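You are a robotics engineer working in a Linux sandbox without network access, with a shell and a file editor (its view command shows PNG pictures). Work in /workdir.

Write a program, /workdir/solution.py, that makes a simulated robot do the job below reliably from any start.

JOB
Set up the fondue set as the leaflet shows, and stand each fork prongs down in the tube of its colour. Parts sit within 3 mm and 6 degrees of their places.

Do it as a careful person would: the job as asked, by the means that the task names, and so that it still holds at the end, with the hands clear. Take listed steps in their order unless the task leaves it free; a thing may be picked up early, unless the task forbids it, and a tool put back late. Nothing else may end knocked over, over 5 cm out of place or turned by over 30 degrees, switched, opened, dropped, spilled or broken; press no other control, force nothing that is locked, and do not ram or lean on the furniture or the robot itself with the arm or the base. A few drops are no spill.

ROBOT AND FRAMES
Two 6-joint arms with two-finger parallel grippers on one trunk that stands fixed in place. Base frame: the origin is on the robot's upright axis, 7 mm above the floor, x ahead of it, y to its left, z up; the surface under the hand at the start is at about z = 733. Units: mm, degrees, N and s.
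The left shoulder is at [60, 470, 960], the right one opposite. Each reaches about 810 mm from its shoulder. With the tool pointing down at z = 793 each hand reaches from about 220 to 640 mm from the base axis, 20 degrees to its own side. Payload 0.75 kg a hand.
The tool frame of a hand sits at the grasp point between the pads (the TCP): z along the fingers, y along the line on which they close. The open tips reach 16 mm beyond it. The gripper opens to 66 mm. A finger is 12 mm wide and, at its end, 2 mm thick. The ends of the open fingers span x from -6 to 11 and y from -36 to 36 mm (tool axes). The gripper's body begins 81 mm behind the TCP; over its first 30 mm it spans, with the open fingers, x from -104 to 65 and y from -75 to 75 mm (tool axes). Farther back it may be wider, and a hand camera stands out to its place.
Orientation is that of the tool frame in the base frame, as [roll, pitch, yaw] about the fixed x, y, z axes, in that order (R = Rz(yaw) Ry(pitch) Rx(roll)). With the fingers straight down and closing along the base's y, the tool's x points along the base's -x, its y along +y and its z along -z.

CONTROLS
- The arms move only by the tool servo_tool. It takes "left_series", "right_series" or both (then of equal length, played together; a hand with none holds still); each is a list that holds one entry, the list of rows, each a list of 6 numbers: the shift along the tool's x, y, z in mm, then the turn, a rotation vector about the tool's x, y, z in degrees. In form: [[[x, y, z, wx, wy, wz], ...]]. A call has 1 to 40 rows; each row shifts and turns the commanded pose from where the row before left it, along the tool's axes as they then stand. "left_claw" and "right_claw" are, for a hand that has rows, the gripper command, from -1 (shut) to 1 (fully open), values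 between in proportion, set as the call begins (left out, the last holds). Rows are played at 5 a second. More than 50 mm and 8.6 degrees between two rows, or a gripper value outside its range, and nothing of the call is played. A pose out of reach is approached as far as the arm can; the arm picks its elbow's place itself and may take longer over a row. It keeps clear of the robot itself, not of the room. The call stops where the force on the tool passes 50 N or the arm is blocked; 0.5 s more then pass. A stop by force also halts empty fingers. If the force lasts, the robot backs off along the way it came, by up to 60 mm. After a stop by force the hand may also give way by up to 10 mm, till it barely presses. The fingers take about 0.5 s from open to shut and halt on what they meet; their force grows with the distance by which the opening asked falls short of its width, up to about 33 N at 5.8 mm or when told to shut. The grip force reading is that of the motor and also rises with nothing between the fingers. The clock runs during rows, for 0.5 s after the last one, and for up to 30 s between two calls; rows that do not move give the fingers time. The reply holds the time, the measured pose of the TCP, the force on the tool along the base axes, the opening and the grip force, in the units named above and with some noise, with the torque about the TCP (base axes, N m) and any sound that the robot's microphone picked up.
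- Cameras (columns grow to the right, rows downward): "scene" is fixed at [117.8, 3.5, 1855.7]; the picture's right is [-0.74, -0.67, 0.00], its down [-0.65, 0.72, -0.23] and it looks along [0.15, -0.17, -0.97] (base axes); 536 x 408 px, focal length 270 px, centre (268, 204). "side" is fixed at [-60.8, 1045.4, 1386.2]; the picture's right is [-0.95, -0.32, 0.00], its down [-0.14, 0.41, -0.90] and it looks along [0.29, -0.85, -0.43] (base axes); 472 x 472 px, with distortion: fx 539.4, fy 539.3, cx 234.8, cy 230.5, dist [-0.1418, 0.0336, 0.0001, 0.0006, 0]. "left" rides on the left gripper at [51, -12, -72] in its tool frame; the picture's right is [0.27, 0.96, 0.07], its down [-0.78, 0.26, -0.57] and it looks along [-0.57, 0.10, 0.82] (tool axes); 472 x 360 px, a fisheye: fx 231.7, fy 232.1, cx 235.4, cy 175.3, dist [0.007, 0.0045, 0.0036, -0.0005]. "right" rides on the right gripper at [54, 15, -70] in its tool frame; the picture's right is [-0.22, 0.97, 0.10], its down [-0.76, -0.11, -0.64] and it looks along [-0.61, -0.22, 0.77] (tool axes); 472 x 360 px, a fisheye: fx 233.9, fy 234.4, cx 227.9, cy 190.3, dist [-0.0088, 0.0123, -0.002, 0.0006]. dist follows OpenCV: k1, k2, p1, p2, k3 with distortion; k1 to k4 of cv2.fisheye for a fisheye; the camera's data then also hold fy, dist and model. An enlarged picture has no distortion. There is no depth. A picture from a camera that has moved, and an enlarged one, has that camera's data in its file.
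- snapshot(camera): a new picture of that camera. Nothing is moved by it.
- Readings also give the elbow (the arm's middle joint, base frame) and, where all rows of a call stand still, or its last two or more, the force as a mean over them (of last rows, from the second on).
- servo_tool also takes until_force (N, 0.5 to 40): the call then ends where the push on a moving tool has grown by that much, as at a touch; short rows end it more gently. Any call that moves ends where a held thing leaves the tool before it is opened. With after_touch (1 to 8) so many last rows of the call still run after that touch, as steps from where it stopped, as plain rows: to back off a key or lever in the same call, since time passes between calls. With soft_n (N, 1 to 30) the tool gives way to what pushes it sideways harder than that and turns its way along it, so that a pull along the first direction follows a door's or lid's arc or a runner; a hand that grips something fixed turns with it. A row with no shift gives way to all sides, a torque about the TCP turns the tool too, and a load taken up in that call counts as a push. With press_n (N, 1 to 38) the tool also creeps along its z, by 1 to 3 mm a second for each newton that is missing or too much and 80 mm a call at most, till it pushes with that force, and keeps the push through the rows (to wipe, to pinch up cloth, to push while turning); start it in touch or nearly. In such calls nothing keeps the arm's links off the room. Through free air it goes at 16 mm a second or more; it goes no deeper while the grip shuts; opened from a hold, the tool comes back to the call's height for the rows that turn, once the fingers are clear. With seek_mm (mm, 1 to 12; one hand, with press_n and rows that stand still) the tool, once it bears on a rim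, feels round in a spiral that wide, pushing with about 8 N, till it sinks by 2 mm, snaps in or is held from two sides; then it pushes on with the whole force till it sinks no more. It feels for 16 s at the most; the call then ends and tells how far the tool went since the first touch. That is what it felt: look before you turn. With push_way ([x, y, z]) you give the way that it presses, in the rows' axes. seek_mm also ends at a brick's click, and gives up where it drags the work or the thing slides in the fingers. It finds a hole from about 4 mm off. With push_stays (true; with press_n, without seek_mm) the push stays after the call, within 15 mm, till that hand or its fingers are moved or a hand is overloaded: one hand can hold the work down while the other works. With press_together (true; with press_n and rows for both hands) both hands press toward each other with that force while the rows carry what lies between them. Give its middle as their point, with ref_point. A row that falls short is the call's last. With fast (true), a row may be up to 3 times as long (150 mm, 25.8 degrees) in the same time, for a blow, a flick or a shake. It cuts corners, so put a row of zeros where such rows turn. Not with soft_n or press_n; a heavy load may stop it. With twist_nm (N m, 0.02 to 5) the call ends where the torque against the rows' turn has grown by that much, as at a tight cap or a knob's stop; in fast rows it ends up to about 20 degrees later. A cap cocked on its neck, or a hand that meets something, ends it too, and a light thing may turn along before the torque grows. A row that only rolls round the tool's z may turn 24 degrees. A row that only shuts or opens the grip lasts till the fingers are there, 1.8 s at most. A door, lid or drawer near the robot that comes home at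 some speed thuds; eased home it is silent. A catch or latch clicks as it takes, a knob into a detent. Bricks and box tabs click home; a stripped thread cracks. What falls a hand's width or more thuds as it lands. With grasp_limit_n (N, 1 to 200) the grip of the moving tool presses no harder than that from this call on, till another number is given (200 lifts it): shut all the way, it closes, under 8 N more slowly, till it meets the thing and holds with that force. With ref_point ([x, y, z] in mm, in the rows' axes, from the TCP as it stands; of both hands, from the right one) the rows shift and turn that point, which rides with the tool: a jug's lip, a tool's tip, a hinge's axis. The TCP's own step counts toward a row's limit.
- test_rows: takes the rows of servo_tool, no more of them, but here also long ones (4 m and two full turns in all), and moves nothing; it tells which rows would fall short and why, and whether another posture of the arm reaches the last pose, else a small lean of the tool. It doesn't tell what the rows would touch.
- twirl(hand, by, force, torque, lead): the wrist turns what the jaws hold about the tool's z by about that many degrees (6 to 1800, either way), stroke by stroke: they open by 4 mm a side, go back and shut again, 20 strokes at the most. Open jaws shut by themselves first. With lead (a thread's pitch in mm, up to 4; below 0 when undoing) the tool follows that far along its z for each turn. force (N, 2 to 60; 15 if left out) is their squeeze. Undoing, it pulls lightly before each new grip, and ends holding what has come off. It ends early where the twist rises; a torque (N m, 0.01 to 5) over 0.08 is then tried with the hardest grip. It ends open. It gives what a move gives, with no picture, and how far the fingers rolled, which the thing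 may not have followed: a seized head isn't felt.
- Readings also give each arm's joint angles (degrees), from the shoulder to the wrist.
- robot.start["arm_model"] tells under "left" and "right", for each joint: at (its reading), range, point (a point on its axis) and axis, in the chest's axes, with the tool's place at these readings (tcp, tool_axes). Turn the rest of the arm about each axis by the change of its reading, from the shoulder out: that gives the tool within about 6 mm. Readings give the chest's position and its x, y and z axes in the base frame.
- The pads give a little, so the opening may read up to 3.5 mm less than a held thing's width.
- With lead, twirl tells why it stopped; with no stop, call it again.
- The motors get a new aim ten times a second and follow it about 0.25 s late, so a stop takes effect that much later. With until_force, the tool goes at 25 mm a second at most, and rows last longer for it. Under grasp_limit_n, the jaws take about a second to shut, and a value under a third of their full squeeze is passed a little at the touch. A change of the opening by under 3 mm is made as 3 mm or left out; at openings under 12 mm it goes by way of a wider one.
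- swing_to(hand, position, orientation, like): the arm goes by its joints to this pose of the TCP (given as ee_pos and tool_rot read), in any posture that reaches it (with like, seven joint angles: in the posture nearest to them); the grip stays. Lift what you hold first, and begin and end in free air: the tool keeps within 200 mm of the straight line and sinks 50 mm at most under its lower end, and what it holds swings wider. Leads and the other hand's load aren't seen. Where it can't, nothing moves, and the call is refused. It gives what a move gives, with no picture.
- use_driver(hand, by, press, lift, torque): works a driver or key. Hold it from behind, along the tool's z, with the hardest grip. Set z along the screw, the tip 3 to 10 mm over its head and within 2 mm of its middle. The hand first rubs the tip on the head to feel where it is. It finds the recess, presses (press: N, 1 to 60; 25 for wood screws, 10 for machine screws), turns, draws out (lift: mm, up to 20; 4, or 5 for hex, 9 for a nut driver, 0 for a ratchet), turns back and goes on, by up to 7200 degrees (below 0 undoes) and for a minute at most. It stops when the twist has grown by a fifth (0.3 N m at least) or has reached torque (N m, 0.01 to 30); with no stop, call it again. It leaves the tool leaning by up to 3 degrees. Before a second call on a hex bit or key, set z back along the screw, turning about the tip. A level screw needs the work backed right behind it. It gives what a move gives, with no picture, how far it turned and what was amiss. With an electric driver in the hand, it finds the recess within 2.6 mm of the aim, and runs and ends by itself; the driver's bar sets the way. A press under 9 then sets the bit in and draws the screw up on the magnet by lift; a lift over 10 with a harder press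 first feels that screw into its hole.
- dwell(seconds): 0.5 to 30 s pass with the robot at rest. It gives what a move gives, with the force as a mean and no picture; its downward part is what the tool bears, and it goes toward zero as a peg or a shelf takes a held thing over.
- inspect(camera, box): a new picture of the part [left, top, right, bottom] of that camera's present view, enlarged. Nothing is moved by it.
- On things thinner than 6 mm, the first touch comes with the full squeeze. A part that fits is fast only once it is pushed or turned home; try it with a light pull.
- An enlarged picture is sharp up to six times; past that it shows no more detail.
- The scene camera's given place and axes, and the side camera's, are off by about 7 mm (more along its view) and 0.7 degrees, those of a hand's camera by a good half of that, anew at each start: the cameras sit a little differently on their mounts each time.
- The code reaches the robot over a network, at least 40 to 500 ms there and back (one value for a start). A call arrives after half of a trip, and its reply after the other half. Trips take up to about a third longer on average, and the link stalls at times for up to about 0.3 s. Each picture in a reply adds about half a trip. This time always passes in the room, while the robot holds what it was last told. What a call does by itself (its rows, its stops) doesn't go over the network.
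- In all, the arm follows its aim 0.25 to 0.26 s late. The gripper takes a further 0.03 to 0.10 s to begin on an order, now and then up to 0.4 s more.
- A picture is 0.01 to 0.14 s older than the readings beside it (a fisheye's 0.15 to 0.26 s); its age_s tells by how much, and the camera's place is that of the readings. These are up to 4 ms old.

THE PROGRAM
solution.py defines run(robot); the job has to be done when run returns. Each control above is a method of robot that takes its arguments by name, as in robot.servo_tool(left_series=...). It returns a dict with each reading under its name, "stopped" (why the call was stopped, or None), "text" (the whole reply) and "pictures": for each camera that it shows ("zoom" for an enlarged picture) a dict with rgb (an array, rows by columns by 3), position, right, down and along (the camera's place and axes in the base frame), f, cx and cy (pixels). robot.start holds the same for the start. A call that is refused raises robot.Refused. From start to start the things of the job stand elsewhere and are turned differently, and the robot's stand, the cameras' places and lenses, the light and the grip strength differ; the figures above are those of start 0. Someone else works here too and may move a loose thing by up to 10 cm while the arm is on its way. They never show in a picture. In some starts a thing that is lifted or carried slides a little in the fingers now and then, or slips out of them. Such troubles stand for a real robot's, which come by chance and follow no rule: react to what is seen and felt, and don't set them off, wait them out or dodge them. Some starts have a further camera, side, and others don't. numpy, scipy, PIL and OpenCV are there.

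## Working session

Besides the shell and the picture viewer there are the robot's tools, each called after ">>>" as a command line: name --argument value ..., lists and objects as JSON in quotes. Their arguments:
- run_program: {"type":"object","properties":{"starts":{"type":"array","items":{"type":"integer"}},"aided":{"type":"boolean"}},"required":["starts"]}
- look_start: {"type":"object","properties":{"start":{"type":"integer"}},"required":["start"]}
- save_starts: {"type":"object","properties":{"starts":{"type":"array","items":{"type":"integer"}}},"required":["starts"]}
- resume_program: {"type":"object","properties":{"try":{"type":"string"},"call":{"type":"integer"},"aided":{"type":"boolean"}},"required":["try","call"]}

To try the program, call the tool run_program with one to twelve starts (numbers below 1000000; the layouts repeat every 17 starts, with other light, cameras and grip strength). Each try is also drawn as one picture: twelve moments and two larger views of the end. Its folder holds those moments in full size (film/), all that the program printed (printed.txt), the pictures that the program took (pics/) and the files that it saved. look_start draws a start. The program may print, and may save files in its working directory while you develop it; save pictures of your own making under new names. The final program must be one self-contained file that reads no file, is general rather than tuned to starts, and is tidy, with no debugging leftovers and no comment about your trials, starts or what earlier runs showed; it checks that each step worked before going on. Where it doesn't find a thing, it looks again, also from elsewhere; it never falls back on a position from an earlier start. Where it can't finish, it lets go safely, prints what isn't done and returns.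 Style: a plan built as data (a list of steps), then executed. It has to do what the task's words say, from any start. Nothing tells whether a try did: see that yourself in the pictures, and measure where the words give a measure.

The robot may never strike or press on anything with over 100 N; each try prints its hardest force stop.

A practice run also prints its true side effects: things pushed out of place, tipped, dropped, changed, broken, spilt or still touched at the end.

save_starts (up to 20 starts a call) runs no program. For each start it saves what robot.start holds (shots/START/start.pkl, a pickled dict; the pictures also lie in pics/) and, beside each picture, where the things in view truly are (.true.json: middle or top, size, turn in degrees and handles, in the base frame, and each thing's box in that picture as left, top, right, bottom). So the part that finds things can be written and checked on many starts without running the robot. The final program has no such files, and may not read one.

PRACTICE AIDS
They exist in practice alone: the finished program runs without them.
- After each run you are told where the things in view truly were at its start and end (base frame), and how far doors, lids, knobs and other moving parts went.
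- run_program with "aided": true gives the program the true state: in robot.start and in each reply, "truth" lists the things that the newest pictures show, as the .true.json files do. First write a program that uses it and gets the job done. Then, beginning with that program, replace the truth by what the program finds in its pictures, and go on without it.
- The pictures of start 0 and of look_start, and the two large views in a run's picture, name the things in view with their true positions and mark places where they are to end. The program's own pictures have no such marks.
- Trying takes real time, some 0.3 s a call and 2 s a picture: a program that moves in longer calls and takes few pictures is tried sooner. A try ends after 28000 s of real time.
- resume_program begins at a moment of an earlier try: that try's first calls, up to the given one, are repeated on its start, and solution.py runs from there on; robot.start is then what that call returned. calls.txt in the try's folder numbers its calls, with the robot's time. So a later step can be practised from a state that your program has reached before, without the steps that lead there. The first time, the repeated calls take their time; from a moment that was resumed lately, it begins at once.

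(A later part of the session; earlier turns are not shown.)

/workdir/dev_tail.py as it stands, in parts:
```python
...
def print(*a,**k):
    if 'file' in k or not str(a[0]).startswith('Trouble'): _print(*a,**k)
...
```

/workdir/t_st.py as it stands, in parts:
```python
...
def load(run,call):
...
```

```bash
cd /workdir && cat src/i_plan.py src/k_main.py
```

```text
# ---------------------------------------------------------------------------
# Planning: grasps, places to set a thing down, routes and viewpoints
# ---------------------------------------------------------------------------

AMPLE = 45.0        # more room than this doesn't count
HOVER = 45.0        # how high over a grasp the hand comes and goes
RELEASE = 12.0      # how far the fingers open to let go
REACH = 703.0       # how far from a shoulder the slab's seat may lie
ELBOW_ROOM = 12.0   # how much more room the other arm is given than things are


def room(obstacles, points, radii=0.0):
    """For each row of points, the least room between them and the obstacles (shapes with their poses)."""
    spots, radii = points.reshape(-1, 3), np.broadcast_to(radii, points.shape[:-1]).ravel()
    least, columns = np.full(len(spots), AMPLE), np.ascontiguousarray(spots.T)
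    for shape, place in obstacles:
        corners, near = apply(place, shape.corners), np.ones(len(spots), bool)
        for values, low, high in zip(columns, corners.min(0) - AMPLE, corners.max(0) + AMPLE):
            near &= (values + radii > low) & (values - radii < high)
        if near.any():
            least[near] = np.minimum(least[near], shape.distance(apply(inverse(place), spots[near])) - radii[near])
    return least.reshape(points.shape[:-1]).min(-1)


def crowding(spare):
    return 2.5 * (1 - np.minimum(spare / 14, 1)) ** 2


def carried(poses, points):
    """The points as they lie for each of the poses."""
    return points @ poses[:, :3, :3].transpose(0, 2, 1) + poses[:, None, :3, 3]


@dataclass
class Move:
    """One pick and place. The thing is gripped as if it were turned by spin, which leaves it as it was."""
    cost: float
    arm: Arm
    grasp: Grasp
    spin: np.ndarray
    spot: np.ndarray        # where it is set down for another grasp, if it can't go to its place at once


class Planner:
    def __init__(self, world):
        self.world = world
        self.ground = None

    def mark_ground(self):
        """Notes the outline round the things as they first lie: within it there is surely table."""
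        points = np.vstack([apply(inverse(self.world.table.pose) @ thing.pose, thing.kind.points)
                            for thing in self.world.others() if thing is not self.world.leaflet])
        self.ground = cv2.convexHull(points[:, :2].astype(np.float32))

    def obstacles(self, apart=None):
        return [(thing.shape, thing.pose) for thing in self.world.others(apart)]

    def clearance(self, arm, tools, opening, apart=None, load=None):
        """The room that the arm, with a load at its pose in the hand, has to things and to the table."""
        points, radii = hand_points(round(opening))
        if load:
            points = np.vstack([points, apply(load.local, load.kind.points)])
            radii = np.pad(radii, (0, len(load.kind.points)))
        points, links = carried(tools, points), arm.links_at(tools)
        things, other = self.obstacles(apart), self.world.other_arm(arm).claim()
        around = np.min([room(things + [(MOUNT, HERE)], points, radii), room(things, links, ARM_RADIUS),
                         room(other, points, radii + ELBOW_ROOM), room(other, links, ARM_RADIUS + ELBOW_ROOM)], 0)
        return around, (points[..., 2] - radii).min(1) - self.world.table.pose[2, 3]

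    @staticmethod
    def effort(arm, tools, rise, mass, slack=0.0):
        """The strain at poses of the tool and at a height over them; fingers that don't close level add to it."""
        low, high = arm.joints_for(tools), arm.joints_for(shift(z=rise) @ tools)
        return (np.maximum(strain(low, slack), strain(high, slack + 2))
                + burden(low, mass) + 15 * tools[..., 2, 1] ** 2)

    def grasp_costs(self, arm, thing, place, costs, rise=HOVER):
        """Adds to the cost of each grasp its least cost at a place; also gives the spins with that cost."""
        kind = thing.kind
        tools = place @ kind.turns[:, None] @ kind.grips
        costs = costs + self.effort(arm, tools, rise, kind.mass)
        costs[costs > np.sort(costs, 0)[:12][-1]] = np.inf
        openings = np.array([grasp.opening for grasp in kind.grasps])
        for opening in np.unique(openings):
            chosen = np.isfinite(costs) & (openings == opening)
            if chosen.any():
                around, over = self.clearance(arm, tools[chosen], opening, thing)
                around = np.minimum(around, self.clearance(arm, shift(z=rise) @ tools[chosen], opening, thing)[0] - 5)
                points, radii = hand_points(round(opening))
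                own = room([(kind.shape, place)], carried(tools[chosen], points), radii)
                costs[chosen] += np.where((around > 0.2) & (over > -2) & (own > 1),
                                          crowding(around) - 0.7 * np.minimum(over, 0), np.inf)
        return costs.min(0), kind.turns[costs.argmin(0)]

    @staticmethod
    def blindness(arm, kind):
        """For each grasp, a cost for how little of the held part the hand's camera sees, and how nearly edge on."""
        places = np.linalg.inv(kind.grips)
        if kind.slender:
            return 25.0 * ~arm.faces(places[:, :3, 3])
        eye = arm.camera.local[:3, 3]
        shares = np.array([(arm.faces(points) & ~whole_fingers(round(grasp.width)).hides(points, eye)).mean()
                           for grasp, points in zip(kind.grasps, carried(places, thin_out(kind.points, 10)))])
        elevations = unit(carried(kind.grips, eye[None])[:, 0] - kind.points[:, 2].max() * UP)[:, 2]
        return 4 * (1 - shares / shares.max()) ** 2 + 7 * kind.level * np.maximum(1 - elevations / 0.42, 0) ** 2

    def move_for(self, thing, target, rise, shunned=()):
        """The best way to bring a thing to its target, or else to a place from which that can be done."""
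        kind, picks, puts, moves = thing.kind, {}, {}, []
        own = np.array([grasp.cost + 1.5 * sum(grasp is other for other in shunned) for grasp in kind.grasps])
        for arm in self.world.arms:
            picks[arm] = self.grasp_costs(arm, thing, thing.pose, own)
            puts[arm] = self.grasp_costs(arm, thing, target, self.blindness(arm, kind), rise)[0]
            moves.append(self.cheapest(arm, kind, picks[arm][0] + puts[arm], picks[arm][1]))
        if min(move.cost for move in moves) > 6:
            starts, ends = {arm: picks[arm][0] for arm in picks}, {arm: puts[arm] + own for arm in puts}
            for spot in self.spots(thing, starts, ends):
                onward = 4 + min(self.grasp_costs(arm, thing, spot, ends[arm])[0].min() for arm in ends)
                moves += [self.cheapest(arm, kind, self.grasp_costs(arm, thing, spot, costs + onward)[0], spins, spot)
                          for arm, (costs, spins) in picks.items()]
        best = min(moves, key=lambda move: move.cost)
        if np.isinf(best.cost):
            raise Trouble(f"there is no way to grip the {thing.name} and to put it in its place")
        return best

    def slab_move(self):
        """A move that slides the slab nearer, if it lies beyond reach."""
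        slab, arms = self.world.slab, self.world.arms
        places = np.array([HERE, *(polar(45, angle) for angle in range(0, 360, 10))]) @ slab.pose
        reaches = np.min([np.linalg.norm((places @ SEAT - arm.shoulder)[:, :2, 3], axis=1) for arm in arms], 0)
        if reaches[0] < REACH:
            return None
        around = [(thing.shape, thing.pose) for thing in self.world.others(slab) if thing.parent is not slab]
        spot = places[np.argmin(reaches / 10 + crowding(room(around, carried(places, SLAB.points))))]
        own = np.array([grasp.cost for grasp in SLAB.grasps])
        best = min((self.cheapest(arm, SLAB, *self.grasp_costs(arm, slab, slab.pose, own), spot) for arm in arms),
                   key=lambda move: move.cost)
        return best if np.isfinite(best.cost) else None

    @staticmethod
    def cheapest(arm, kind, costs, spins, spot=None):
        k = np.argmin(costs)
        return Move(costs[k], arm, kind.grasps[k], spins[k], spot)

    def free_places(self, thing):
        """Poses in which a thing can be set down on the table, and a cost for how tight each one is."""
        kind, rest = thing.kind, thing.kind.rests[0]
        period, middle = kind.period if tilt_of(rest) < 45 else 360, apply(rest, kind.shape.middle)
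        corners, width = self.ground[:, 0], np.ptp(apply(rest, kind.points)[:, :2], axis=0).min()
        grid = map(np.arange, corners.min(0), corners.max(0), (15 if width > 50 else 25, 25))
        places = np.array([self.world.table.pose @ flat(x, y, 0, yaw) @ shift(*-middle[:2]) @ rest
                           for x, y in itertools.product(*grid)
                           if cv2.pointPolygonTest(self.ground, (float(x), float(y)), True) > 0.12 * width + 8
                           for yaw in np.arange(0, period or 1, 20)])
        points, obstacles = thin_out(kind.points, 15), self.obstacles(thing) + [(MOUNT, HERE)]
        inward = unit(np.diff(corners, axis=0, append=corners[:1])[:, ::-1] * [-1, 1])
        levels = (corners * inward).sum(1)
        outlines = (carried(batch, points) for batch in np.array_split(places, len(places) // 500 + 1))
        space, overhang = np.hstack([(room(obstacles, outline),
                                      (levels - outline[..., :2] @ inward.T).max((1, 2), initial=0))
                                     for outline in outlines])
        keep = (space > 12) & (overhang < 0.3 * width + 4)
        return places[keep], (2 * (1 - space / AMPLE) ** 2 + (overhang / 35) ** 2)[keep]

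    def spots(self, thing, *moves, count=8):
        """Free places that promise easy moves, each move given as the costs of the grasps for each arm."""
        kind, (places, bounds) = thing.kind, self.free_places(thing)
        grips = kind.turns[:, None] @ kind.grips
        lying = kind.rests[0] @ grips
        spins, grasps = np.nonzero((lying[..., 2, 2] < -0.3) & (np.abs(lying[..., 2, 1]) < 0.1))
        for move in moves:
            least = np.full(len(places), np.inf)
            for arm, costs in move.items():
                usable = np.isin(grasps, np.argsort(costs)[:min(16, np.isfinite(costs).sum())])
                for spin, grasp in zip(spins[usable], grasps[usable]):
                    efforts = self.effort(arm, places @ grips[spin, grasp], HOVER, kind.mass)
                    least = np.minimum(least, costs[grasp] + efforts)
            bounds += least
        chosen = []
        for k in np.argsort(bounds)[:np.isfinite(bounds).sum()]:
            if len(chosen) < count and all(sum(gap(places[k], other)) > 45 for other in chosen):
                chosen.append(places[k])
        return chosen

    def place_for(self, arm, places, rise, costs=0.0):
        """The place, among these, to which the hand best brings what it holds."""
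        tools = places @ inverse(arm.held.local)
        costs = costs + self.effort(arm, tools, rise, arm.held.kind.mass, 4)
        best = np.argsort(costs)[:min(80, np.isfinite(costs).sum())]
        if len(best):
            around, over = self.clearance(arm, tools[best], min(arm.opening + RELEASE, WIDEST), arm.held)
            costs = np.where((around > -3) & (over > -14), costs[best] + crowding(around) - np.minimum(over, 0) / 3,
                             np.inf)
            if np.isfinite(costs.min()):
                return places[best[costs.argmin()]]
        raise Trouble(f"the {arm.held.name} can't be put down the way it is held")

    @staticmethod
    def ways(arm, goal, shares):
        """Rows of poses from the hand to the goal: by the joints, or for a level load turning about the upright."""
        start = arm.hand.pose
        path = arm.joints + shares[:, None] * (arm.joints_for(goal) - arm.joints)
        found = [np.array([arm.tool_at(q) for q in path])]
        if arm.held and arm.held.kind.level:
            x, y, z = (np.array([start[:3, 3], goal[:3, 3]]) - arm.shoulder[:3, 3]).T
            first, last = np.c_[np.hypot(x, y), np.degrees(np.arctan2(y, x)), z]
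            twist = yaw_of(goal @ inverse(start))
            for angle in (twist - math.copysign(360, twist), twist):
                found.insert(0, np.array([
                    pose((arm.shoulder @ polar(*(first + share * (last - first))))[:3, 3],
                         (turn(2, share * angle) @ blend(start, turn(2, -twist) @ goal, share))[:3, :3])
                    for share in shares]))
        return found

    def doubt(self, arm):
        """By how many millimetres the hand may be off against the things."""
        return math.sqrt(np.trace(self.world.belief.doubt(arm.hand, self.world.slab)[:3, :3]))

    def route(self, arm, goal):
        """Joint readings, one for each row, that lead the hand and its load to the goal with room to spare."""
        steps, wanted, tried = np.linspace(0, 1, 31), min(20 + 1.5 * self.doubt(arm), AMPLE - 1), []
        timings = [t ** 2 * (3 - 2 * t) for t in (steps, np.clip(1.6 * steps - 0.35, 0, 1))]
        for way in (way for shares in timings for way in self.ways(arm, goal, shares)):
            outward = unit((way[:, :3, 3] - arm.shoulder[:3, 3]) * [1, 1, 0])
            for rise, draw in sorted(itertools.product((0, 25, 55, 95, 150, 220, 300), (0, 60, 140)), key=sum):
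                tools = way.copy()
                tools[:, :3, 3] += np.sin(np.pi * steps)[:, None] * (rise * UP - draw * outward)
                path = arm.joints_for(tools)
                if np.isinf(strain(path[1:], 6)).any() or np.abs(np.diff(path, axis=0)).max() > 30:
                    continue
                spare = np.minimum(*self.clearance(arm, tools, max(arm.opening, arm.claw), arm.held, arm.held))
                away = np.linalg.norm(tools[:, None, :3, 3] - tools[[0, -1], :3, 3], axis=2)
                need = np.minimum((spare[[0, -1]] - 1.5 + 0.25 * away).min(1), wanted)
                if (spare >= need).all():
                    return self.paced(arm, tools, path)
                tried.append(((spare - np.minimum(need, 6)).min(), len(tried), tools, path))
        if not tried or max(tried)[0] < 0:
            raise NoWay(f"the {arm.side} arm finds no free way")
        return self.paced(arm, *max(tried)[2:])

    @staticmethod
    def paced(arm, tools, path):
        gaps = np.array([gap(a, b) for a, b in zip(tools, tools[1:])])
        efforts = np.max([gaps[:, 0], 5.5 * gaps[:, 1], 4.5 * np.abs(np.diff(path, axis=0)).max(1)], 0) / arm.pace
        marks = np.r_[0, np.cumsum(efforts + 1e-6)]
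        return np.transpose([np.interp(eased(int(marks[-1]) + 1) * marks[-1], marks, q) for q in path.T])

    def viewpoints(self, arm, points, distances, seen_from=(), apart=None, along=np.zeros(3)):
        """Poses of the hand from which its camera sees the points. The best come first: those that are
        unlike the ones it has had, and that look along a given line."""
        aim = shift(*points.mean(0))
        tools = np.array([aim @ turn(2, heading) @ turn(1, 180 - lean) @ turn(2, roll) @ shift(20, 0, -distance)
                          for lean in (10, 25, 40, 55, 68) for heading in range(0, 360, 20)
                          for roll in range(-120, 121, 40) for distance in distances])
        joints = arm.joints_for(tools)
        costs = strain(joints) + burden(joints, 0) + np.abs(joints - arm.joints).max(1) / 150
        costs += np.linalg.norm(tools[:, :3, 3] - aim[:3, 3], axis=1) / 150 + 8 * (1 - abs(tools[:, :3, 2] @ along)) ** 2
        for other in seen_from:
            costs += 4 * np.exp(-np.linalg.norm((joints - other) * [1, 1, 1, 1, 1.5, 0.6], axis=1) / 50)
        best = np.argsort(costs)[:min(150, np.isfinite(costs).sum())]
        if not len(best):
            return []
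        spare = np.minimum(*self.clearance(arm, shift(z=-1.5 * self.doubt(arm)) @ tools[best], arm.claw))
        best, obstacles = best[spare > 30][:60], self.obstacles(apart) + self.world.other_arm(arm).body()
        for k in best:
            eye = (tools[k] @ arm.camera.local)[:3, 3]
            hidden = [shape.hides(apply(inverse(at), points), apply(inverse(at), eye)) for shape, at in obstacles]
            costs[k] += 8 * np.any(hidden, 0).mean()
        return tools[best[np.argsort(costs[best])]]


# ---------------------------------------------------------------------------
# The plan, and carrying it out
# ---------------------------------------------------------------------------

TRIES = 6


def make_plan(world, tubes):
    """The steps of the leaflet. Sockets and tubes are filled from the far side to the near one."""
    def farness(place):
        return -norm((world.slab.pose @ place)[:2, 3] - world.arms[0].shoulder[:2, 3])

    seat = SEAT @ FLOOR
    cup = Step("set the burner cup in its seat", [world.cup], seat @ turn(2, -15), 6, 1)
    tin = Step("put the fuel tin in the cup", [world.tin], seat @ shift(z=4), 18, 2, (cup,), allowed=(4.5, 6))
    cover = Step("put the cover on the burner", [world.cover], seat @ flat(0, 0, 22, 15), 10, 3, (cup, tin))
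    legs = [Step("stand a leg in its socket", world.legs, socket @ FLOOR, 23, 4, allowed=(7, 12))
            for socket in sorted(SOCKETS, key=farness)]
    ring = Step("set the iron ring on the legs", [world.ring], seat @ shift(z=80), 9, 5, tuple(legs), (cover,),
                allowed=(3, 4))
    pot = Step("set the caquelon on the ring", [world.pot], seat @ shift(z=85), 7, 6, (ring,))
    forks = [Step(f"stand the {fork.name} in its tube", [fork], tubes[fork.colour] @ FLOOR, 70, 7,
                  play=3.0, allowed=(25, 20))
             for fork in sorted(world.forks, key=lambda fork: farness(tubes[fork.colour]))]
    return [cup, tin, cover, *legs, ring, pot, *forks]


def attempt(worker, action, *arguments):
    """The result of an action, or None after a trouble, from which the worker then recovers."""
    troubles = (Trouble, worker.robot.Refused, np.linalg.LinAlgError)
    try:
        return action(*arguments)
    except troubles as trouble:
        print(f"Trouble: {trouble}.")
    for remedy in (worker.recover, worker.recover, worker.recover, worker.retreat):
        with contextlib.suppress(*troubles):
            remedy()
            break
    return None


def judge(plan):
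    """A step is done if its part is in its place. One that is only just within its limits
    is done anew while tries are left and nothing rests on it."""
    for step in plan:
        if step.part and not step.part.seated:
            step.part = None
        covered = any(later.part and step in later.guides + later.after for later in plan)
        step.done = bool(step.part) and (covered or step.tries == TRIES or step.passes())


def next_step(plan):
    ready = [step for step in plan
             if not step.done and step.tries < TRIES and all(other.done for other in step.guides + step.after)]
    return min(ready, key=lambda step: (step.stage, step.tries // 2), default=None)


def run(robot):
    worker = Worker(robot)
    tubes = next(filter(None, (attempt(worker, worker.prepare) for _ in range(TRIES))), None)
    if not tubes:
        print("Not done: everything, since the slab wasn't found.")
        return
    plan = make_plan(worker.world, tubes)
    while step := next_step(plan):
        step.tries += 1
        attempt(worker, worker.install, step)
        attempt(worker, worker.look_over)
        judge(plan)
    undone = [step.text for step in plan if not step.part or step.error() > 1]
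    print("Not done: " + "; ".join(undone) + "." if undone else "The fondue set is set up.")
```

```bash
cd /workdir && cat show.sh; cat dev_tail.py; ./show.sh 032 28 860 945 zzzz 230 | head -150
```

```text
#!/bin/bash
# show.sh RUN START FROM TO [exclude-regex] [width]
awk -v a=$3 -v b=$4 '{n=substr($2,2)+0; if(n>=a&&n<=b)print}' runs/$1_start$2/log.txt | grep -v -E "${5:-creep|hover}" | sed -E 's/^ *[0-9]+ //; s/ +/ /g; s/\[ /[/g; s/ \]/]/g; s/belief-true/b-t/; s/score //' | cut -c1-${6:-130}

# ======== dev instrumentation ========
import time, traceback, pickle, os
np.set_printoptions(precision=1,suppress=True,linewidth=200)
LOG=open('log.txt','w'); G={'truth':[], 'n':0,'clock':0,'t0':time.time(),'call':0,'shots':[]}
def log(*a): print('%5.0f #%d'%(G['clock'],G['call']),*a,file=LOG,flush=True)
class Spy:
    def __init__(s,r): s.r=r; s.start=r.start; s.Refused=r.Refused
    def __getattr__(s,n):
        def f(**k):
            r=getattr(s.r,n)(**k); G['call']+=1; G['clock']=r.get('clock',G['clock']); G['reply']=r
            if r.get('truth'): G['truth']=r['truth']
            if r.get('stopped'): log('STOPPED',*[r[s+k] for s in('left','right') if s in r['stopped'] for k in('_wrist_force','_joint angles','_opening')])
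            for line in r.get('text','').split('\n'):
                if any(w in line.lower() for w in('sound','thud','click','heard')): log('SOUND',line[:150])
            return r
        return f
def wrapm(cls,name,after=None,before=None):
    old=getattr(cls,name)
    def new(*a,**k):
        if before: before(*a,**k)
        r=old(*a,**k)
        if after: after(r,*a,**k)
        return r
    setattr(cls,name,staticmethod(new) if isinstance(cls.__dict__[name],staticmethod) else new)
def sd(w,a,b): return np.sqrt(np.diag(w.belief.doubt(a,b)))
def _pre(w,shot,thing,jolt=None,news=True,margin=0): G['pre']=shot.back@thing.pose
def _meas(fit,w,shot,thing,jolt=None,news=True,margin=0):
    G["w"]=w
    if not shot.arm and jolt is None and (thing.parent is w.table or thing.parent is w.slab and fit.length>600): return
    if not hasattr(shot,'n'): G['n']+=1; shot.n=G['n']; shot.out=np.ascontiguousarray((255*(shot.image.rgb[...,::-1]/255.)**.7).astype('u1'))
    if not shot.arm:
        mv=gap(G['pre'],shot.back@thing.pose); G.setdefault('top',[]).append('%s%s %.2f/%d%s'%(thing.name.split()[-1 if not thing.colour else 0][:4],'*'*thing.seated,fit.score,fit.length,' MOVED %.1f %.1f'%mv if sum(mv)>.01 else ''))
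        draw(shot.out,w,shot,thing,(0,0,255) if fit.score>SEEN else (255,0,255)); return
    c=shift(*thing.shape.middle); d=unstep(inverse(G['pre']@c)@fit.at@c)
    log('   pic',shot.n,thing.name,'score %.2f len %d'%(fit.score,fit.length),'d',d,'' if fit.score>SEEN else 'MISS')
    if fit.length>0:
        draw(shot.out,w,shot,thing,(0,0,255) if fit.score>SEEN else (255,0,255)); cv2.imwrite('o%03d.jpg'%shot.n,shot.out,[1,85])
    if KEEP and shot.arm: G['shots'].append(dict(n=shot.n,name=thing.name,kind=thing.kind.name,pic=dict(rgb=shot.image.rgb,f=shot.image.f,cx=shot.image.centre[0]+.5,cy=shot.image.centre[1]+.5),at=shot.back@thing.pose,pre=G['pre'],score=fit.score,hand=shot.back@shot.arm.hand.pose,opening=shot.arm.opening,held=shot.arm.held is thing,table=shot.back@w.table.pose,others=[(t.kind.name,shot.back@t.pose) for t in w.others(thing)]))
KEEP=False
wrapm(World,'measure',_meas,_pre)
def true_rel(w,thing):
    """truth of a thing (nearest of its kind) relative to the true slab, next to the belief"""
    T=G['truth']; sl=[t for t in T if t['name']=='slate slab']; c=apply(thing.pose,CENTRE[thing.kind.name]); C=[t for t in T if NAMES.get(t['name']) is thing.kind]
    if sl: G['slab']=flat(*sl[0]['centre'],sl[0]['yaw'])@shift(z=-43.5)
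    if not C or 'slab' not in G: return ''
    t=min(C,key=lambda t:norm(c-t['centre'])); rel=apply(inverse(G['slab']),t['centre'])
    return 'true %s yaw %.0f tilt %s belief-true %s'%(rel,wrap(t['yaw']-yaw_of(G['slab'])),t['tilt'],apply(inverse(w.slab.pose),c)-rel)
def _look(r,w,arm,points,things,most=2):
    th=things[-1][0]; log('  ',th.name,'tilt %.1f'%tilt_of(th.pose),true_rel(w,th),*(['inhand',th.local[:3,3],'sd',sd(w,th,w.slab)[:3]] if th is arm.held and th.kind is FORK else []))
wrapm(World,'look',_look)
wrapm(World,'find',lambda r,w,sh,se,th:log('find',th.name,(th.middle,round(tilt_of(th.pose)),true_rel(w,th)) if th.located else 'NOT FOUND'))
def _srv(shot,w):
    log('survey',', '.join(G.pop('top',[])))
    if hasattr(shot,'n'): cv2.imwrite('s%03d.jpg'%shot.n,shot.out,[1,80])
wrapm(World,'survey',_srv)
def _ins(r,k,step): log('DONE',step.part.name,'error %.2f'%step.error(),unstep(inverse(step.place)@step.part.local),true_rel(k.world,step.part))
wrapm(Worker,'install',_ins)
wrapm(Worker,'find_mount',lambda f,k,arm:log('mount',k.world.belief.mean[arm.camera.index]))
wrapm(Worker,'calibrate',lambda r,k,arm:log('calib',arm.side,'off',k.world.belief.mean[arm.offsets],'base',k.world.belief.mean[arm.base.index],'cam',k.world.belief.mean[arm.camera.index],'sd',sd(k.world,arm.hand,k.world.slab)))
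wrapm(Planner,'move_for',lambda m,p,th,*a,**k:log('MOVE',th.name,m.arm.side,'cost %.1f'%m.cost,'grasp',[g is m.grasp for g in th.kind.grasps].index(True),'final' if m.spot is None else apply(m.spot,th.shape.middle),'real %.0f'%(time.time()-G['t0'])))
def _str(r,arm,tool,*a,**k): log('     straight err',arm.hand.pose[:3,3]-tool[:3,3],'%.1f'%gap(arm.hand.pose,tool)[1],'open',arm.opening)
wrapm(Arm,'straight',_str)
def _crp(r,arm,tool,point,*a,**k): log('     creep err',apply(arm.hand.pose,point)-apply(tool,point),'%.1f'%gap(arm.hand.pose,tool)[1],'sl',''.join('-0+'[int(round(v))+1] for v in arm.slack),'open',arm.opening)
wrapm(Arm,'creep',_crp)
wrapm(Arm,'grip',lambda r,arm,o,*a,**k:log('   grip',o,'->',arm.opening,G['reply'][arm.side+'_grip_force']))
G['moves']=[]
def _fb(arm,path,free=True): G['mv']=dict(side=arm.side,q0=arm.joints.copy(),goal=path[-1],rows=len(path),free=free,s0=arm.slack.copy())
def _fa(r,arm,path,free=True):
    fr=chain(arm.joints); lev=np.zeros(6)
    if arm.held and arm.mass: m=apply(fr[-1]@arm.held.local,arm.held.shape.middle); lev=np.array([np.cross(m-f[:3,3],UP)@f[:3,k] for f,k in zip(fr,JOINT_AXES)])
    G['moves'].append(dict(G['mv'],q=arm.joints.copy(),cmd=arm.command.copy(),slack=arm.slack.copy(),held=arm.held.kind.name if arm.held and arm.mass else '',lev=lev,F=np.r_[G['reply'][arm.side+'_wrist_force'],G['reply'][arm.side+'_moment']],call=G['call']))
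wrapm(Arm,'follow',_fa,_fb)
wrapm(Worker,'travel',lambda r,k,arm,tool:log('   travel',arm.side,'err',arm.hand.pose[:3,3]-tool[:3,3],'q',np.round(arm.joints).astype(int),'open',arm.opening))
wrapm(Worker,'entered',lambda r,th,t,d:log('   entered',r,'%.1f %.1f'%(apply(th.pose-t,th.kind.sole)[:,2].max(),norm(apply(th.pose-t,d*UP)[:2]))))
wrapm(Arm,'sink',lambda r,arm,tool,point,*a:log('   sink',arm.offset(tool,point)))
wrapm(Arm,'hover',lambda r,arm,tool,point,h,*a,**k:log('   hover',h,arm.offset(tool,point)))
_init=Trouble.__init__
def dump(w,name):
    fr=[w.table,w.overhead]+w.things+[f for a in w.arms for f in(a.base,a.hand,a.camera)]; ix=lambda f:next((i for i,g in enumerate(fr) if g is f),None)
    pickle.dump(dict(mean=w.belief.mean,cov=w.belief.covariance,frames=[(ix(f.parent),f.nominal,getattr(f,'seated',0)) for f in fr],arms=[dict(joints=a.joints,opening=a.opening,claw=a.claw,parked=a.parked,held=ix(a.held)) for a in w.arms],ground=G.get('ground')),open(name,'wb'))
wrapm(Planner,'mark_ground',lambda r,p:G.update(ground=p.ground))
def _ti(s,*a):
    log('TROUBLE',*a); _init(s,*a)
    if 'w' in G: dump(G['w'],'state%d.pkl'%G['call'])
Trouble.__init__=_ti
_run=run
def run(robot):
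    pickle.dump({k:v for k,v in robot.start.items()},open('start.pkl','wb'))
    try: (experiment if 'experiment' in globals() else _run)(Spy(robot))
    except Exception: log(traceback.format_exc()); print(traceback.format_exc()[-160:])
    final(); log('END real %.0f'%(time.time()-G['t0']))
    pickle.dump(G['moves'],open('moves.pkl','wb'))
    if KEEP: pickle.dump(G['shots'],open('shots.pkl','wb'))
_print=print
def print(*a,**k):
    if 'file' in k or not str(a[0]).startswith('Trouble'): _print(*a,**k)
_mk=make_plan
def make_plan(w,t): G['plan']=_mk(w,t); return G['plan']
def final():
    w=G.get('w')
    for st in G.get('plan',[]):
        if st.part: log('FINAL',st.part.name,'tries',st.tries,'error %.2f'%st.error(),true_rel(w,st.part))
#860 creep err [0.9 -0.3 0.6] 1.0 sl 0+0+-- open 11.2
#861 creep err [-1.7 -0.1 0.4] 1.4 sl 0+0+0- open 11.2
#862 creep err [0.1 -0.7 0.5] 1.3 sl 0+0+-- open 11.2
#863 creep err [-0.8 -0.3 -2.1] 1.6 sl 0+0+0- open 11.2
#864 creep err [-0.4 -0.3 -0.7] 1.6 sl 0+0+0- open 11.2
#865 creep err [1.2 -0.4 -0.2] 1.4 sl 0+0+0- open 11.2
#866 creep err [1.5 -0.3 2.] 1.4 sl 0+0++- open 11.2
#867 creep err [1.1 -0.2 1.1] 1.4 sl 0+00+- open 11.2
#868 creep err [-0.6 -0.6 -1.2] 1.6 sl 0+0-+- open 11.2
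#868 sink [-0.6 -0.6 1.8]
#870 pic 229 green fork 0.88 len 96 d [0.2 -0.4 -0.2 -0.3 -0.2 -0.3] 
#870 green fork tilt 1.4 true [114.4 22. 122.5] yaw -12 tilt 2 b-t [-0.2 0.3 -1.3] inhand [-150.6 -0.5 55.6] sd [2.2 1. 0.3]
#871 pic 230 slab 0.52 len 746 d [0.1 -0. -0.1 0. -0. 0.] 
#871 pic 230 green fork 0.53 len 162 d [-0.4 0.5 1.5 -0.1 0.5 0.2] 
#871 green fork tilt 1.7 true [114.4 22. 122.5] yaw -12 tilt 2 b-t [-0.5 0.9 0.2]
#872 pic 231 slab 0.00 len 0 d [0. 0. 0. 0. 0. 0.] MISS
#872 pic 231 green fork 0.90 len 5 d [-0. -0. 0. -0. 0. -0.] 
#872 green fork tilt 1.7 true [114.4 22. 122.5] yaw -12 tilt 2 b-t [-0.5 0.9 0.2] inhand [-150.1 -0.8 56.7] sd [0.3 0.5 0.1]
#872 entered True 3.3 1.3
#873 creep err [-1.6 0.7 -1.2] 0.2 sl +-++-- open 11.2
#873 hover 2 [-1.6 0.7 0.8]
#873 sink [-1.6 0.7 0.8]
#874 grip 23.2 -> 23.4 0.1
#875 straight err [0.4 0.3 2.7] 0.4 open 23.4
#877 pic 232 slab 0.51 len 821 d [0.1 0.1 -0.1 0. -0. 0.] 
#877 pic 232 green fork 0.76 len 286 d [3.4 9.5 -1.4 -7.6 2.8 2.8] 
#877 green fork tilt 8.3 true [116.5 26. 118.5] yaw -10 tilt 5 b-t [0.9 3.4 -0.5]
#878 pic 233 slab 0.69 len 482 d [0.4 -0.1 1.3 -0. 0.3 0.] 
#878 pic 233 green fork 0.00 len 0 d [0. 0. -0. 0. 0. 0.] MISS
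#878 green fork tilt 8.3 true [116.5 26. 118.5] yaw -10 tilt 5 b-t [0.9 3.4 -0.5]
#878 DONE green fork error 0.40 [-2.7 -4.8 -0.4 -7.1 3.7 -12.2] true [116.5 26. 118.5] yaw -10 tilt 5 b-t [0.8 3.1 -0.4]
#890 survey slab 0.55/1866, leaf 0.56/1392, caqu* 0.64/1264, ring* 0.80/428, rest 0.68/1129, bloc 0.57/560, cove* 0.00/0, cup* 0.00/0, tin* 0.00/0, red 0.62/553, yell 0.69/541, gree* 0.77/134, blue* 0.61/125, leg* 0.00/0, leg* 0.0
#890 MOVE yellow fork left cost 4.2 grasp 16 [320.1 74.6 743.1] real 1365
#891 travel left err [-1.5 0.8 -0.4] q [-36 31 98 1 50 50] open 23.4
#893 pic 235 yellow fork 0.64 len 193 d [-0.6 0.1 0.3 0.2 0.1 -0.] 
#893 yellow fork tilt 89.9 true [-357.1 -174.8 5.5] yaw -178 tilt 90 b-t [0.5 -1.9 -0.5]
#894 creep err [0.4 -0.6 0.2] 0.2 sl 0+00-0 open 23.4
#895 creep err [0.2 -0.5 0.5] 0.2 sl 0+0+-0 open 23.4
#895 hover 13 [0.2 -0.5 13.5]
#897 pic 236 yellow fork 0.60 len 176 d [-0.1 -0. 0.2 0.1 -0. -0.] 
#897 yellow fork tilt 89.9 true [-357.1 -174.8 5.5] yaw -178 tilt 90 b-t [0.6 -1.9 -0.6]
#898 creep err [1. -1.1 1.5] 0.3 sl 0+00-0 open 23.4
#899 creep err [-0. -0.2 -0.6] 0.2 sl 0+0++- open 23.4
#899 hover 4 [-0. -0.2 3.4]
#900 creep err [-2. 1.2 -1.2] 0.7 sl 0+0+-0 open 23.4
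#900 sink [-2. 1.2 -1.2]
#901 grip 0 -> 11.2 26.3
#902 straight err [-1.3 0.9 -0.6] 0.3 open 11.2
#905 pic 237 yellow fork 0.54 len 105 d [-11.1 -2.7 1.9 -2.2 7.6 -1.3] 
#905 pic 238 yellow fork 0.51 len 30 d [-0.7 -0.1 -0. -0.2 1.3 -0.2] 
#905 yellow fork tilt 81.8 true [-357.1 -176.8 50.5] yaw 77 tilt 90 b-t [1.2 0.7 -12.3] inhand [157.2 7.2 38.1] sd [3.9 1. 0.3]
#906 travel left err [-0.7 1.2 -1.4] q [-64 49 65 8 70 30] open 11.2
#909 pic 239 yellow fork 0.67 len 112 d [-1.4 -0.3 0.2 -0. -0. -2.2] 
#909 pic 240 yellow fork 0.49 len 42 d [-7.9 0.9 2. 0.3 -0.7 -1.9] 
#909 yellow fork tilt 92.9 true [-157.8 -276.3 52.5] yaw -27 tilt 98 b-t [6.3 6.2 -47.1] inhand [148. 3.2 66.5] sd [3.4 4. 0.5]
#910 creep err [8.5 0.6 0.3] 3.9 sl --++-- open 11.2
#911 creep err [8.6 3.9 0.1] 4.6 sl --++-- open 11.2
#912 creep err [7.9 6.1 -1.4] 5.4 sl --++-- open 11.2
#913 creep err [10. 4.7 2.9] 5.4 sl --++-- open 11.2
#914 creep err [9.6 5. 0.7] 5.3 sl --++-- open 11.2
#915 creep err [8.9 6.6 -2.1] 5.3 sl --++-- open 11.2
#916 creep err [9.3 7.6 -1.3] 5.8 sl --++-- open 11.2
#917 creep err [8.5 7.8 -1.5] 5.6 sl --++-- open 11.2
#917 hover 8 [8.5 7.8 6.5]
#918 creep err [10.1 7.7 6.3] 6.1 sl --++-- open 11.2
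#919 creep err [10.6 8.8 6.] 6.2 sl --++-- open 11.2
#919 sink [10.6 8.8 7.3]
#920 SOUND heard: thud
#920 grip 23.2 -> 23.4 0.0
#921 straight err [51.3 -15.7 27.9] 8.7 open 23.4
#923 pic 241 yellow fork 0.51 len 198 d [0.5 24.1 -7.3 6. 0.2 -0.2] 
#923 yellow fork tilt 89.8 true [-183.1 -287.8 5.5] yaw 89 tilt 90 b-t [5.4 -1.3 0.8]
#924 MOVE yellow fork right cost 0.2 grasp 3 final real 1401
#925 travel right err [-3. 2.9 0.3] q [62 43 76 11 43 -33] open 23.4
#927 pic 242 yellow fork 0.79 len 225 d [-1.3 -0.6 -4.6 -0.3 -0.2 -0.1] 
#927 yellow fork tilt 90.0 true [-183.1 -287.8 5.5] yaw 89 tilt 90 b-t [0.8 -0.7 0.]
#928 creep err [-0.1 0.5 0.6] 0.6 sl 0+-+-- open 23.4
#929 creep err [-1.8 0.3 -0.1] 0.4 sl 0+0--+ open 23.4
#930 creep err [-0.9 -0.1 -0.] 0.3 sl 000--+ open 23.4
#930 hover 13 [-0.9 -0.1 12.9]
#932 pic 243 yellow fork 0.74 len 183 d [-0.2 0. -0. -0. 0.1 0.1] 
#932 yellow fork tilt 90.0 true [-183.1 -287.8 5.5] yaw 89 tilt 90 b-t [0.8 -0.8 -0.1]
#933 creep err [-0.7 -0.1 -0.3] 0.5 sl 0+00-0 open 23.4
#933 hover 4 [-0.7 -0.1 3.7]
#934 creep err [-1. -0.3 -0.1] 0.5 sl 0+0--- open 23.4
#934 sink [-1. -0.3 -0.1]
#935 grip 0 -> 11.2 26.2
#936 straight err [-0. 0.8 2.1] 0.6 open 11.2
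#938 pic 244 yellow fork 0.81 len 99 d [-0.7 -0.9 -1.1 -0.3 -0.2 0.2] 
#938 yellow fork tilt 90.5 true [-185. -286.8 52.5] yaw 88 tilt 90 b-t [0.7 -0.9 -0.3] inhand [-149.2 -1. 57.7] sd [1.3 0.7 0.3]
#940 travel right err [-4.3 -1.4 -1.3] q [7 39 69 77 77 74] open 11.2
#941 travel left err [-304.7 706.6 270.7] q [13 -39 104 45 125 -46] open 23.4
#942 slab tilt 0.2 true [0. -0. 43.5] yaw 0 tilt 0 b-t [0. 0. 0.]
#943 pic 245 yellow fork 0.81 len 97 d [-0.3 -0.1 0.1 -0. 0.2 -0.3] 
#943 yellow fork tilt 0.4 true [113.5 -28. 213.5] yaw -89 tilt 0 b-t [-0.6 1.1 -0.3] inhand [-149. -1.1 58.3] sd [1.1 0.6 0.3]
#943 yellow fork tilt 0.4 true [113.5 -28. 213.5] yaw -89 tilt 0 b-t [-0.6 1.1 -0.3]
#944 pic 246 slab 0.00 len 0 d [0. -0. 0. 0. 0. 0.] MISS
#944 pic 246 yellow fork 0.00 len 0 d [-0. 0. 0. 0. 0. 0.] MISS
#944 yellow fork tilt 0.4 true [113.5 -28. 213.5] yaw -89 tilt 0 b-t [-0.6 1.1 -0.3] inhand [-149. -1.1 58.3] sd [1.1 0.6 0.3]
#945 pic 247 yellow fork 0.82 len 97 d [-0.2 -0. 0. -0. 0.1 -0.2] 
#945 yellow fork tilt 0.5 true [113.5 -28. 213.5] yaw -89 tilt 0 b-t [-0.7 1. -0.3] inhand [-148.9 -1.1 58.6] sd [1. 0.5 0.3]
```

```bash
cd /workdir && sed -n '903,926p' runs/032_start28/calls.txt | cut -c1-400; ls runs/032_start28 | grep -v jpg; cat > t_mv.py <<'E'
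import pickle,sys,numpy as np
np.set_printoptions(precision=1,suppress=True,linewidth=200)
M=pickle.load(open(f'runs/{sys.argv[1]}/moves.pkl','rb'))
for m in M:
    if int(sys.argv[2])<=m['call']<=int(sys.argv[3]) and (len(sys.argv)<5 or m['side']==sys.argv[4]):
        print(m['call'],m['side'][0],'rows',m['rows'],'q',m['q'],'goal-q',m['goal']-m['q'],'cmd-q',m['cmd']-m['q'],'F',m['F'][:3])
E
python3 t_mv.py 032_start28 895 942 left
```

```text
903 1309.6 s dwell
904 1309.6 s inspect
905 1309.8 s inspect
906 1313.2 s servo_tool
907 1314.3 s dwell
908 1314.3 s inspect
909 1314.5 s inspect
910 1318.3 s servo_tool
911 1320.0 s servo_tool
912 1321.4 s servo_tool
913 1322.8 s servo_tool
914 1324.6 s servo_tool
915 1326.4 s servo_tool
916 1327.8 s servo_tool
917 1329.3 s servo_tool
918 1330.9 s servo_tool
919 1332.9 s servo_tool
920 1334.3 s servo_tool
921 1336.7 s servo_tool
922 1337.8 s dwell
923 1337.8 s inspect
924 1345.0 s servo_tool
925 1352.0 s servo_tool
926 1353.1 s dwell
calls.txt
film
film.png
log.txt
moves.pkl
pics
printed.txt
solution.py
start.pkl
state980.pkl
state983.pkl
895 l rows 2 q [-35.7  34.8  97.9   0.9  45.6  50.3] goal-q [ 0.   0.1 -0.1  0.1  0.2  0. ] cmd-q [-0.1 -0.2 -0.4  0.1  0.2 -0.2] F [-0.9  1.   4.6]
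898 l rows 6 q [-35.7  35.9  97.7   0.9  44.4  50.3] goal-q [ 0.   0.1  0.1  0.   0.  -0. ] cmd-q [-0.1 -0.1 -0.2  0.   0.1 -0.1] F [ 1.5 -1.   4. ]
899 l rows 1 q [-35.7  36.1  97.8   1.   44.4  50.2] goal-q [ 0.  -0.  -0.1  0.   0.2 -0. ] cmd-q [-0.1 -0.3 -0.4  0.2  0.6 -0.3] F [-2.9  1.   3.7]
900 l rows 2 q [-35.7  36.7  97.8   1.   44.4  50.2] goal-q [-0.  -0.2  0.   0.  -0.5 -0. ] cmd-q [-0.1 -0.4 -0.3  0.2 -0.3 -0.2] F [-8.   5.5  4.6]
902 l rows 8 q [-35.7  31.1  97.6   1.   50.4  50.2] goal-q [ 0.   0.  -0.2 -0.1 -0.1  0.1] cmd-q [-0.  -2.4 -0.8 -0.1  0.4  0.1] F [ 1.2 -0.2 -8.4]
906 l rows 11 q [-64.2  48.8  65.3   8.2  70.2  29.7] goal-q [ 0.  -0.1 -0.1  0.  -0.2  0.1] cmd-q [-0.2 -0.5 -0.9  0.2  0.3 -0.2] F [-8.7 19.6  1.5]
910 l rows 14 q [-75.9  40.1  90.3  44.7  50.8  -7.1] goal-q [-1.7 -1.2  4.   5.5 -2.9 -5.6] cmd-q [-1.9 -3.8  3.7  5.9 -2.7 -5.8] F [  3.9 -17.1  -7.4]
911 l rows 6 q [-75.8  40.1  90.3  44.2  51.5  -6.7] goal-q [-1.8 -1.3  4.   5.9 -3.6 -5.9] cmd-q [-2.7 -4.3  5.9  8.3 -4.6 -8.3] F [  4.4 -14.9  -7.3]
912 l rows 6 q [-75.6  40.1  90.4  43.4  51.7  -5.8] goal-q [-2.  -1.3  3.9  6.7 -3.7 -6.8] cmd-q [ -3.9  -5.    8.2  12.3  -6.7 -12.3] F [  3.3 -13.6  -5.8]
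913 l rows 6 q [-75.5  40.1  89.7  43.3  52.3  -5.9] goal-q [-2.1 -1.1  4.6  6.9 -4.5 -6.9] cmd-q [ -4.9  -5.3  10.6  15.2  -9.  -15.3] F [  3.4 -13.3  -3.7]
914 l rows 6 q [-75.5  40.1  90.   43.4  51.9  -5.9] goal-q [-2.1 -1.2  4.3  6.7 -4.  -6.7] cmd-q [ -5.7  -5.8  12.1  17.6 -10.2 -17.7] F [  4.4 -13.3  -4.1]
915 l rows 6 q [-75.5  40.1  90.4  43.5  51.6  -6.1] goal-q [-2.1 -1.3  3.9  6.5 -3.6 -6.5] cmd-q [ -6.4  -6.4  13.2  19.9 -11.2 -19.8] F [  4.2 -15.6  -5.4]
916 l rows 6 q [-75.3  40.1  90.2  43.   51.9  -5.7] goal-q [-2.3 -1.3  4.1  7.1 -4.  -7. ] cmd-q [ -7.4  -6.8  14.8  22.8 -12.9 -22.7] F [  3.6 -14.9  -5.2]
917 l rows 7 q [-75.5  40.1  90.5  43.5  51.8  -6.3] goal-q [-2.1 -1.2  3.8  6.6 -3.9 -6.4] cmd-q [ -8.   -7.2  16.   24.9 -14.3 -24.6] F [  3.9 -15.6  -7. ]
918 l rows 7 q [-75.2  40.1  90.   42.8  52.3  -5.8] goal-q [-2.4 -0.4  4.3  7.9 -4.8 -7.6] cmd-q [ -9.   -6.8  17.8  28.4 -16.6 -28.1] F [  3.1 -11.4  -4.4]
919 l rows 7 q [-75.2  40.2  90.   42.9  52.3  -5.6] goal-q [-2.4 -0.4  4.2  7.8 -4.9 -7.9] cmd-q [ -9.1  -6.4  17.7  28.4 -16.7 -28.3] F [  2.9 -11.7  -4. ]
921 l rows 7 q [-71.7  41.1  73.7  41.6  68.2   1.3] goal-q [ -3.5  -6.2  15.8  -1.2 -11.5  -2.5] cmd-q [ -9.4 -12.6  23.8  16.  -20.2 -19.2] F [-2.9  9.2 -3.2]
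924 l rows 27 q [ 27.5 -38.8 104.5  34.3 113.4 -37.7] goal-q [ 22.7  22.2  -0.8 -33.2 -22.   36.7] cmd-q [ 17.5  13.8  16.9 -17.1 -38.5  15.7] F [4.7 1.1 7.8]
941 l rows 34 q [ 13.4 -38.9 103.8  45.  125.3 -46.3] goal-q [-85.2  87.6 -42.4  34.1 -79.1  27. ] cmd-q [-86.7  87.4 -23.5  47.6 -99.3  16.1] F [-1.4  2.5 -8.4]
```

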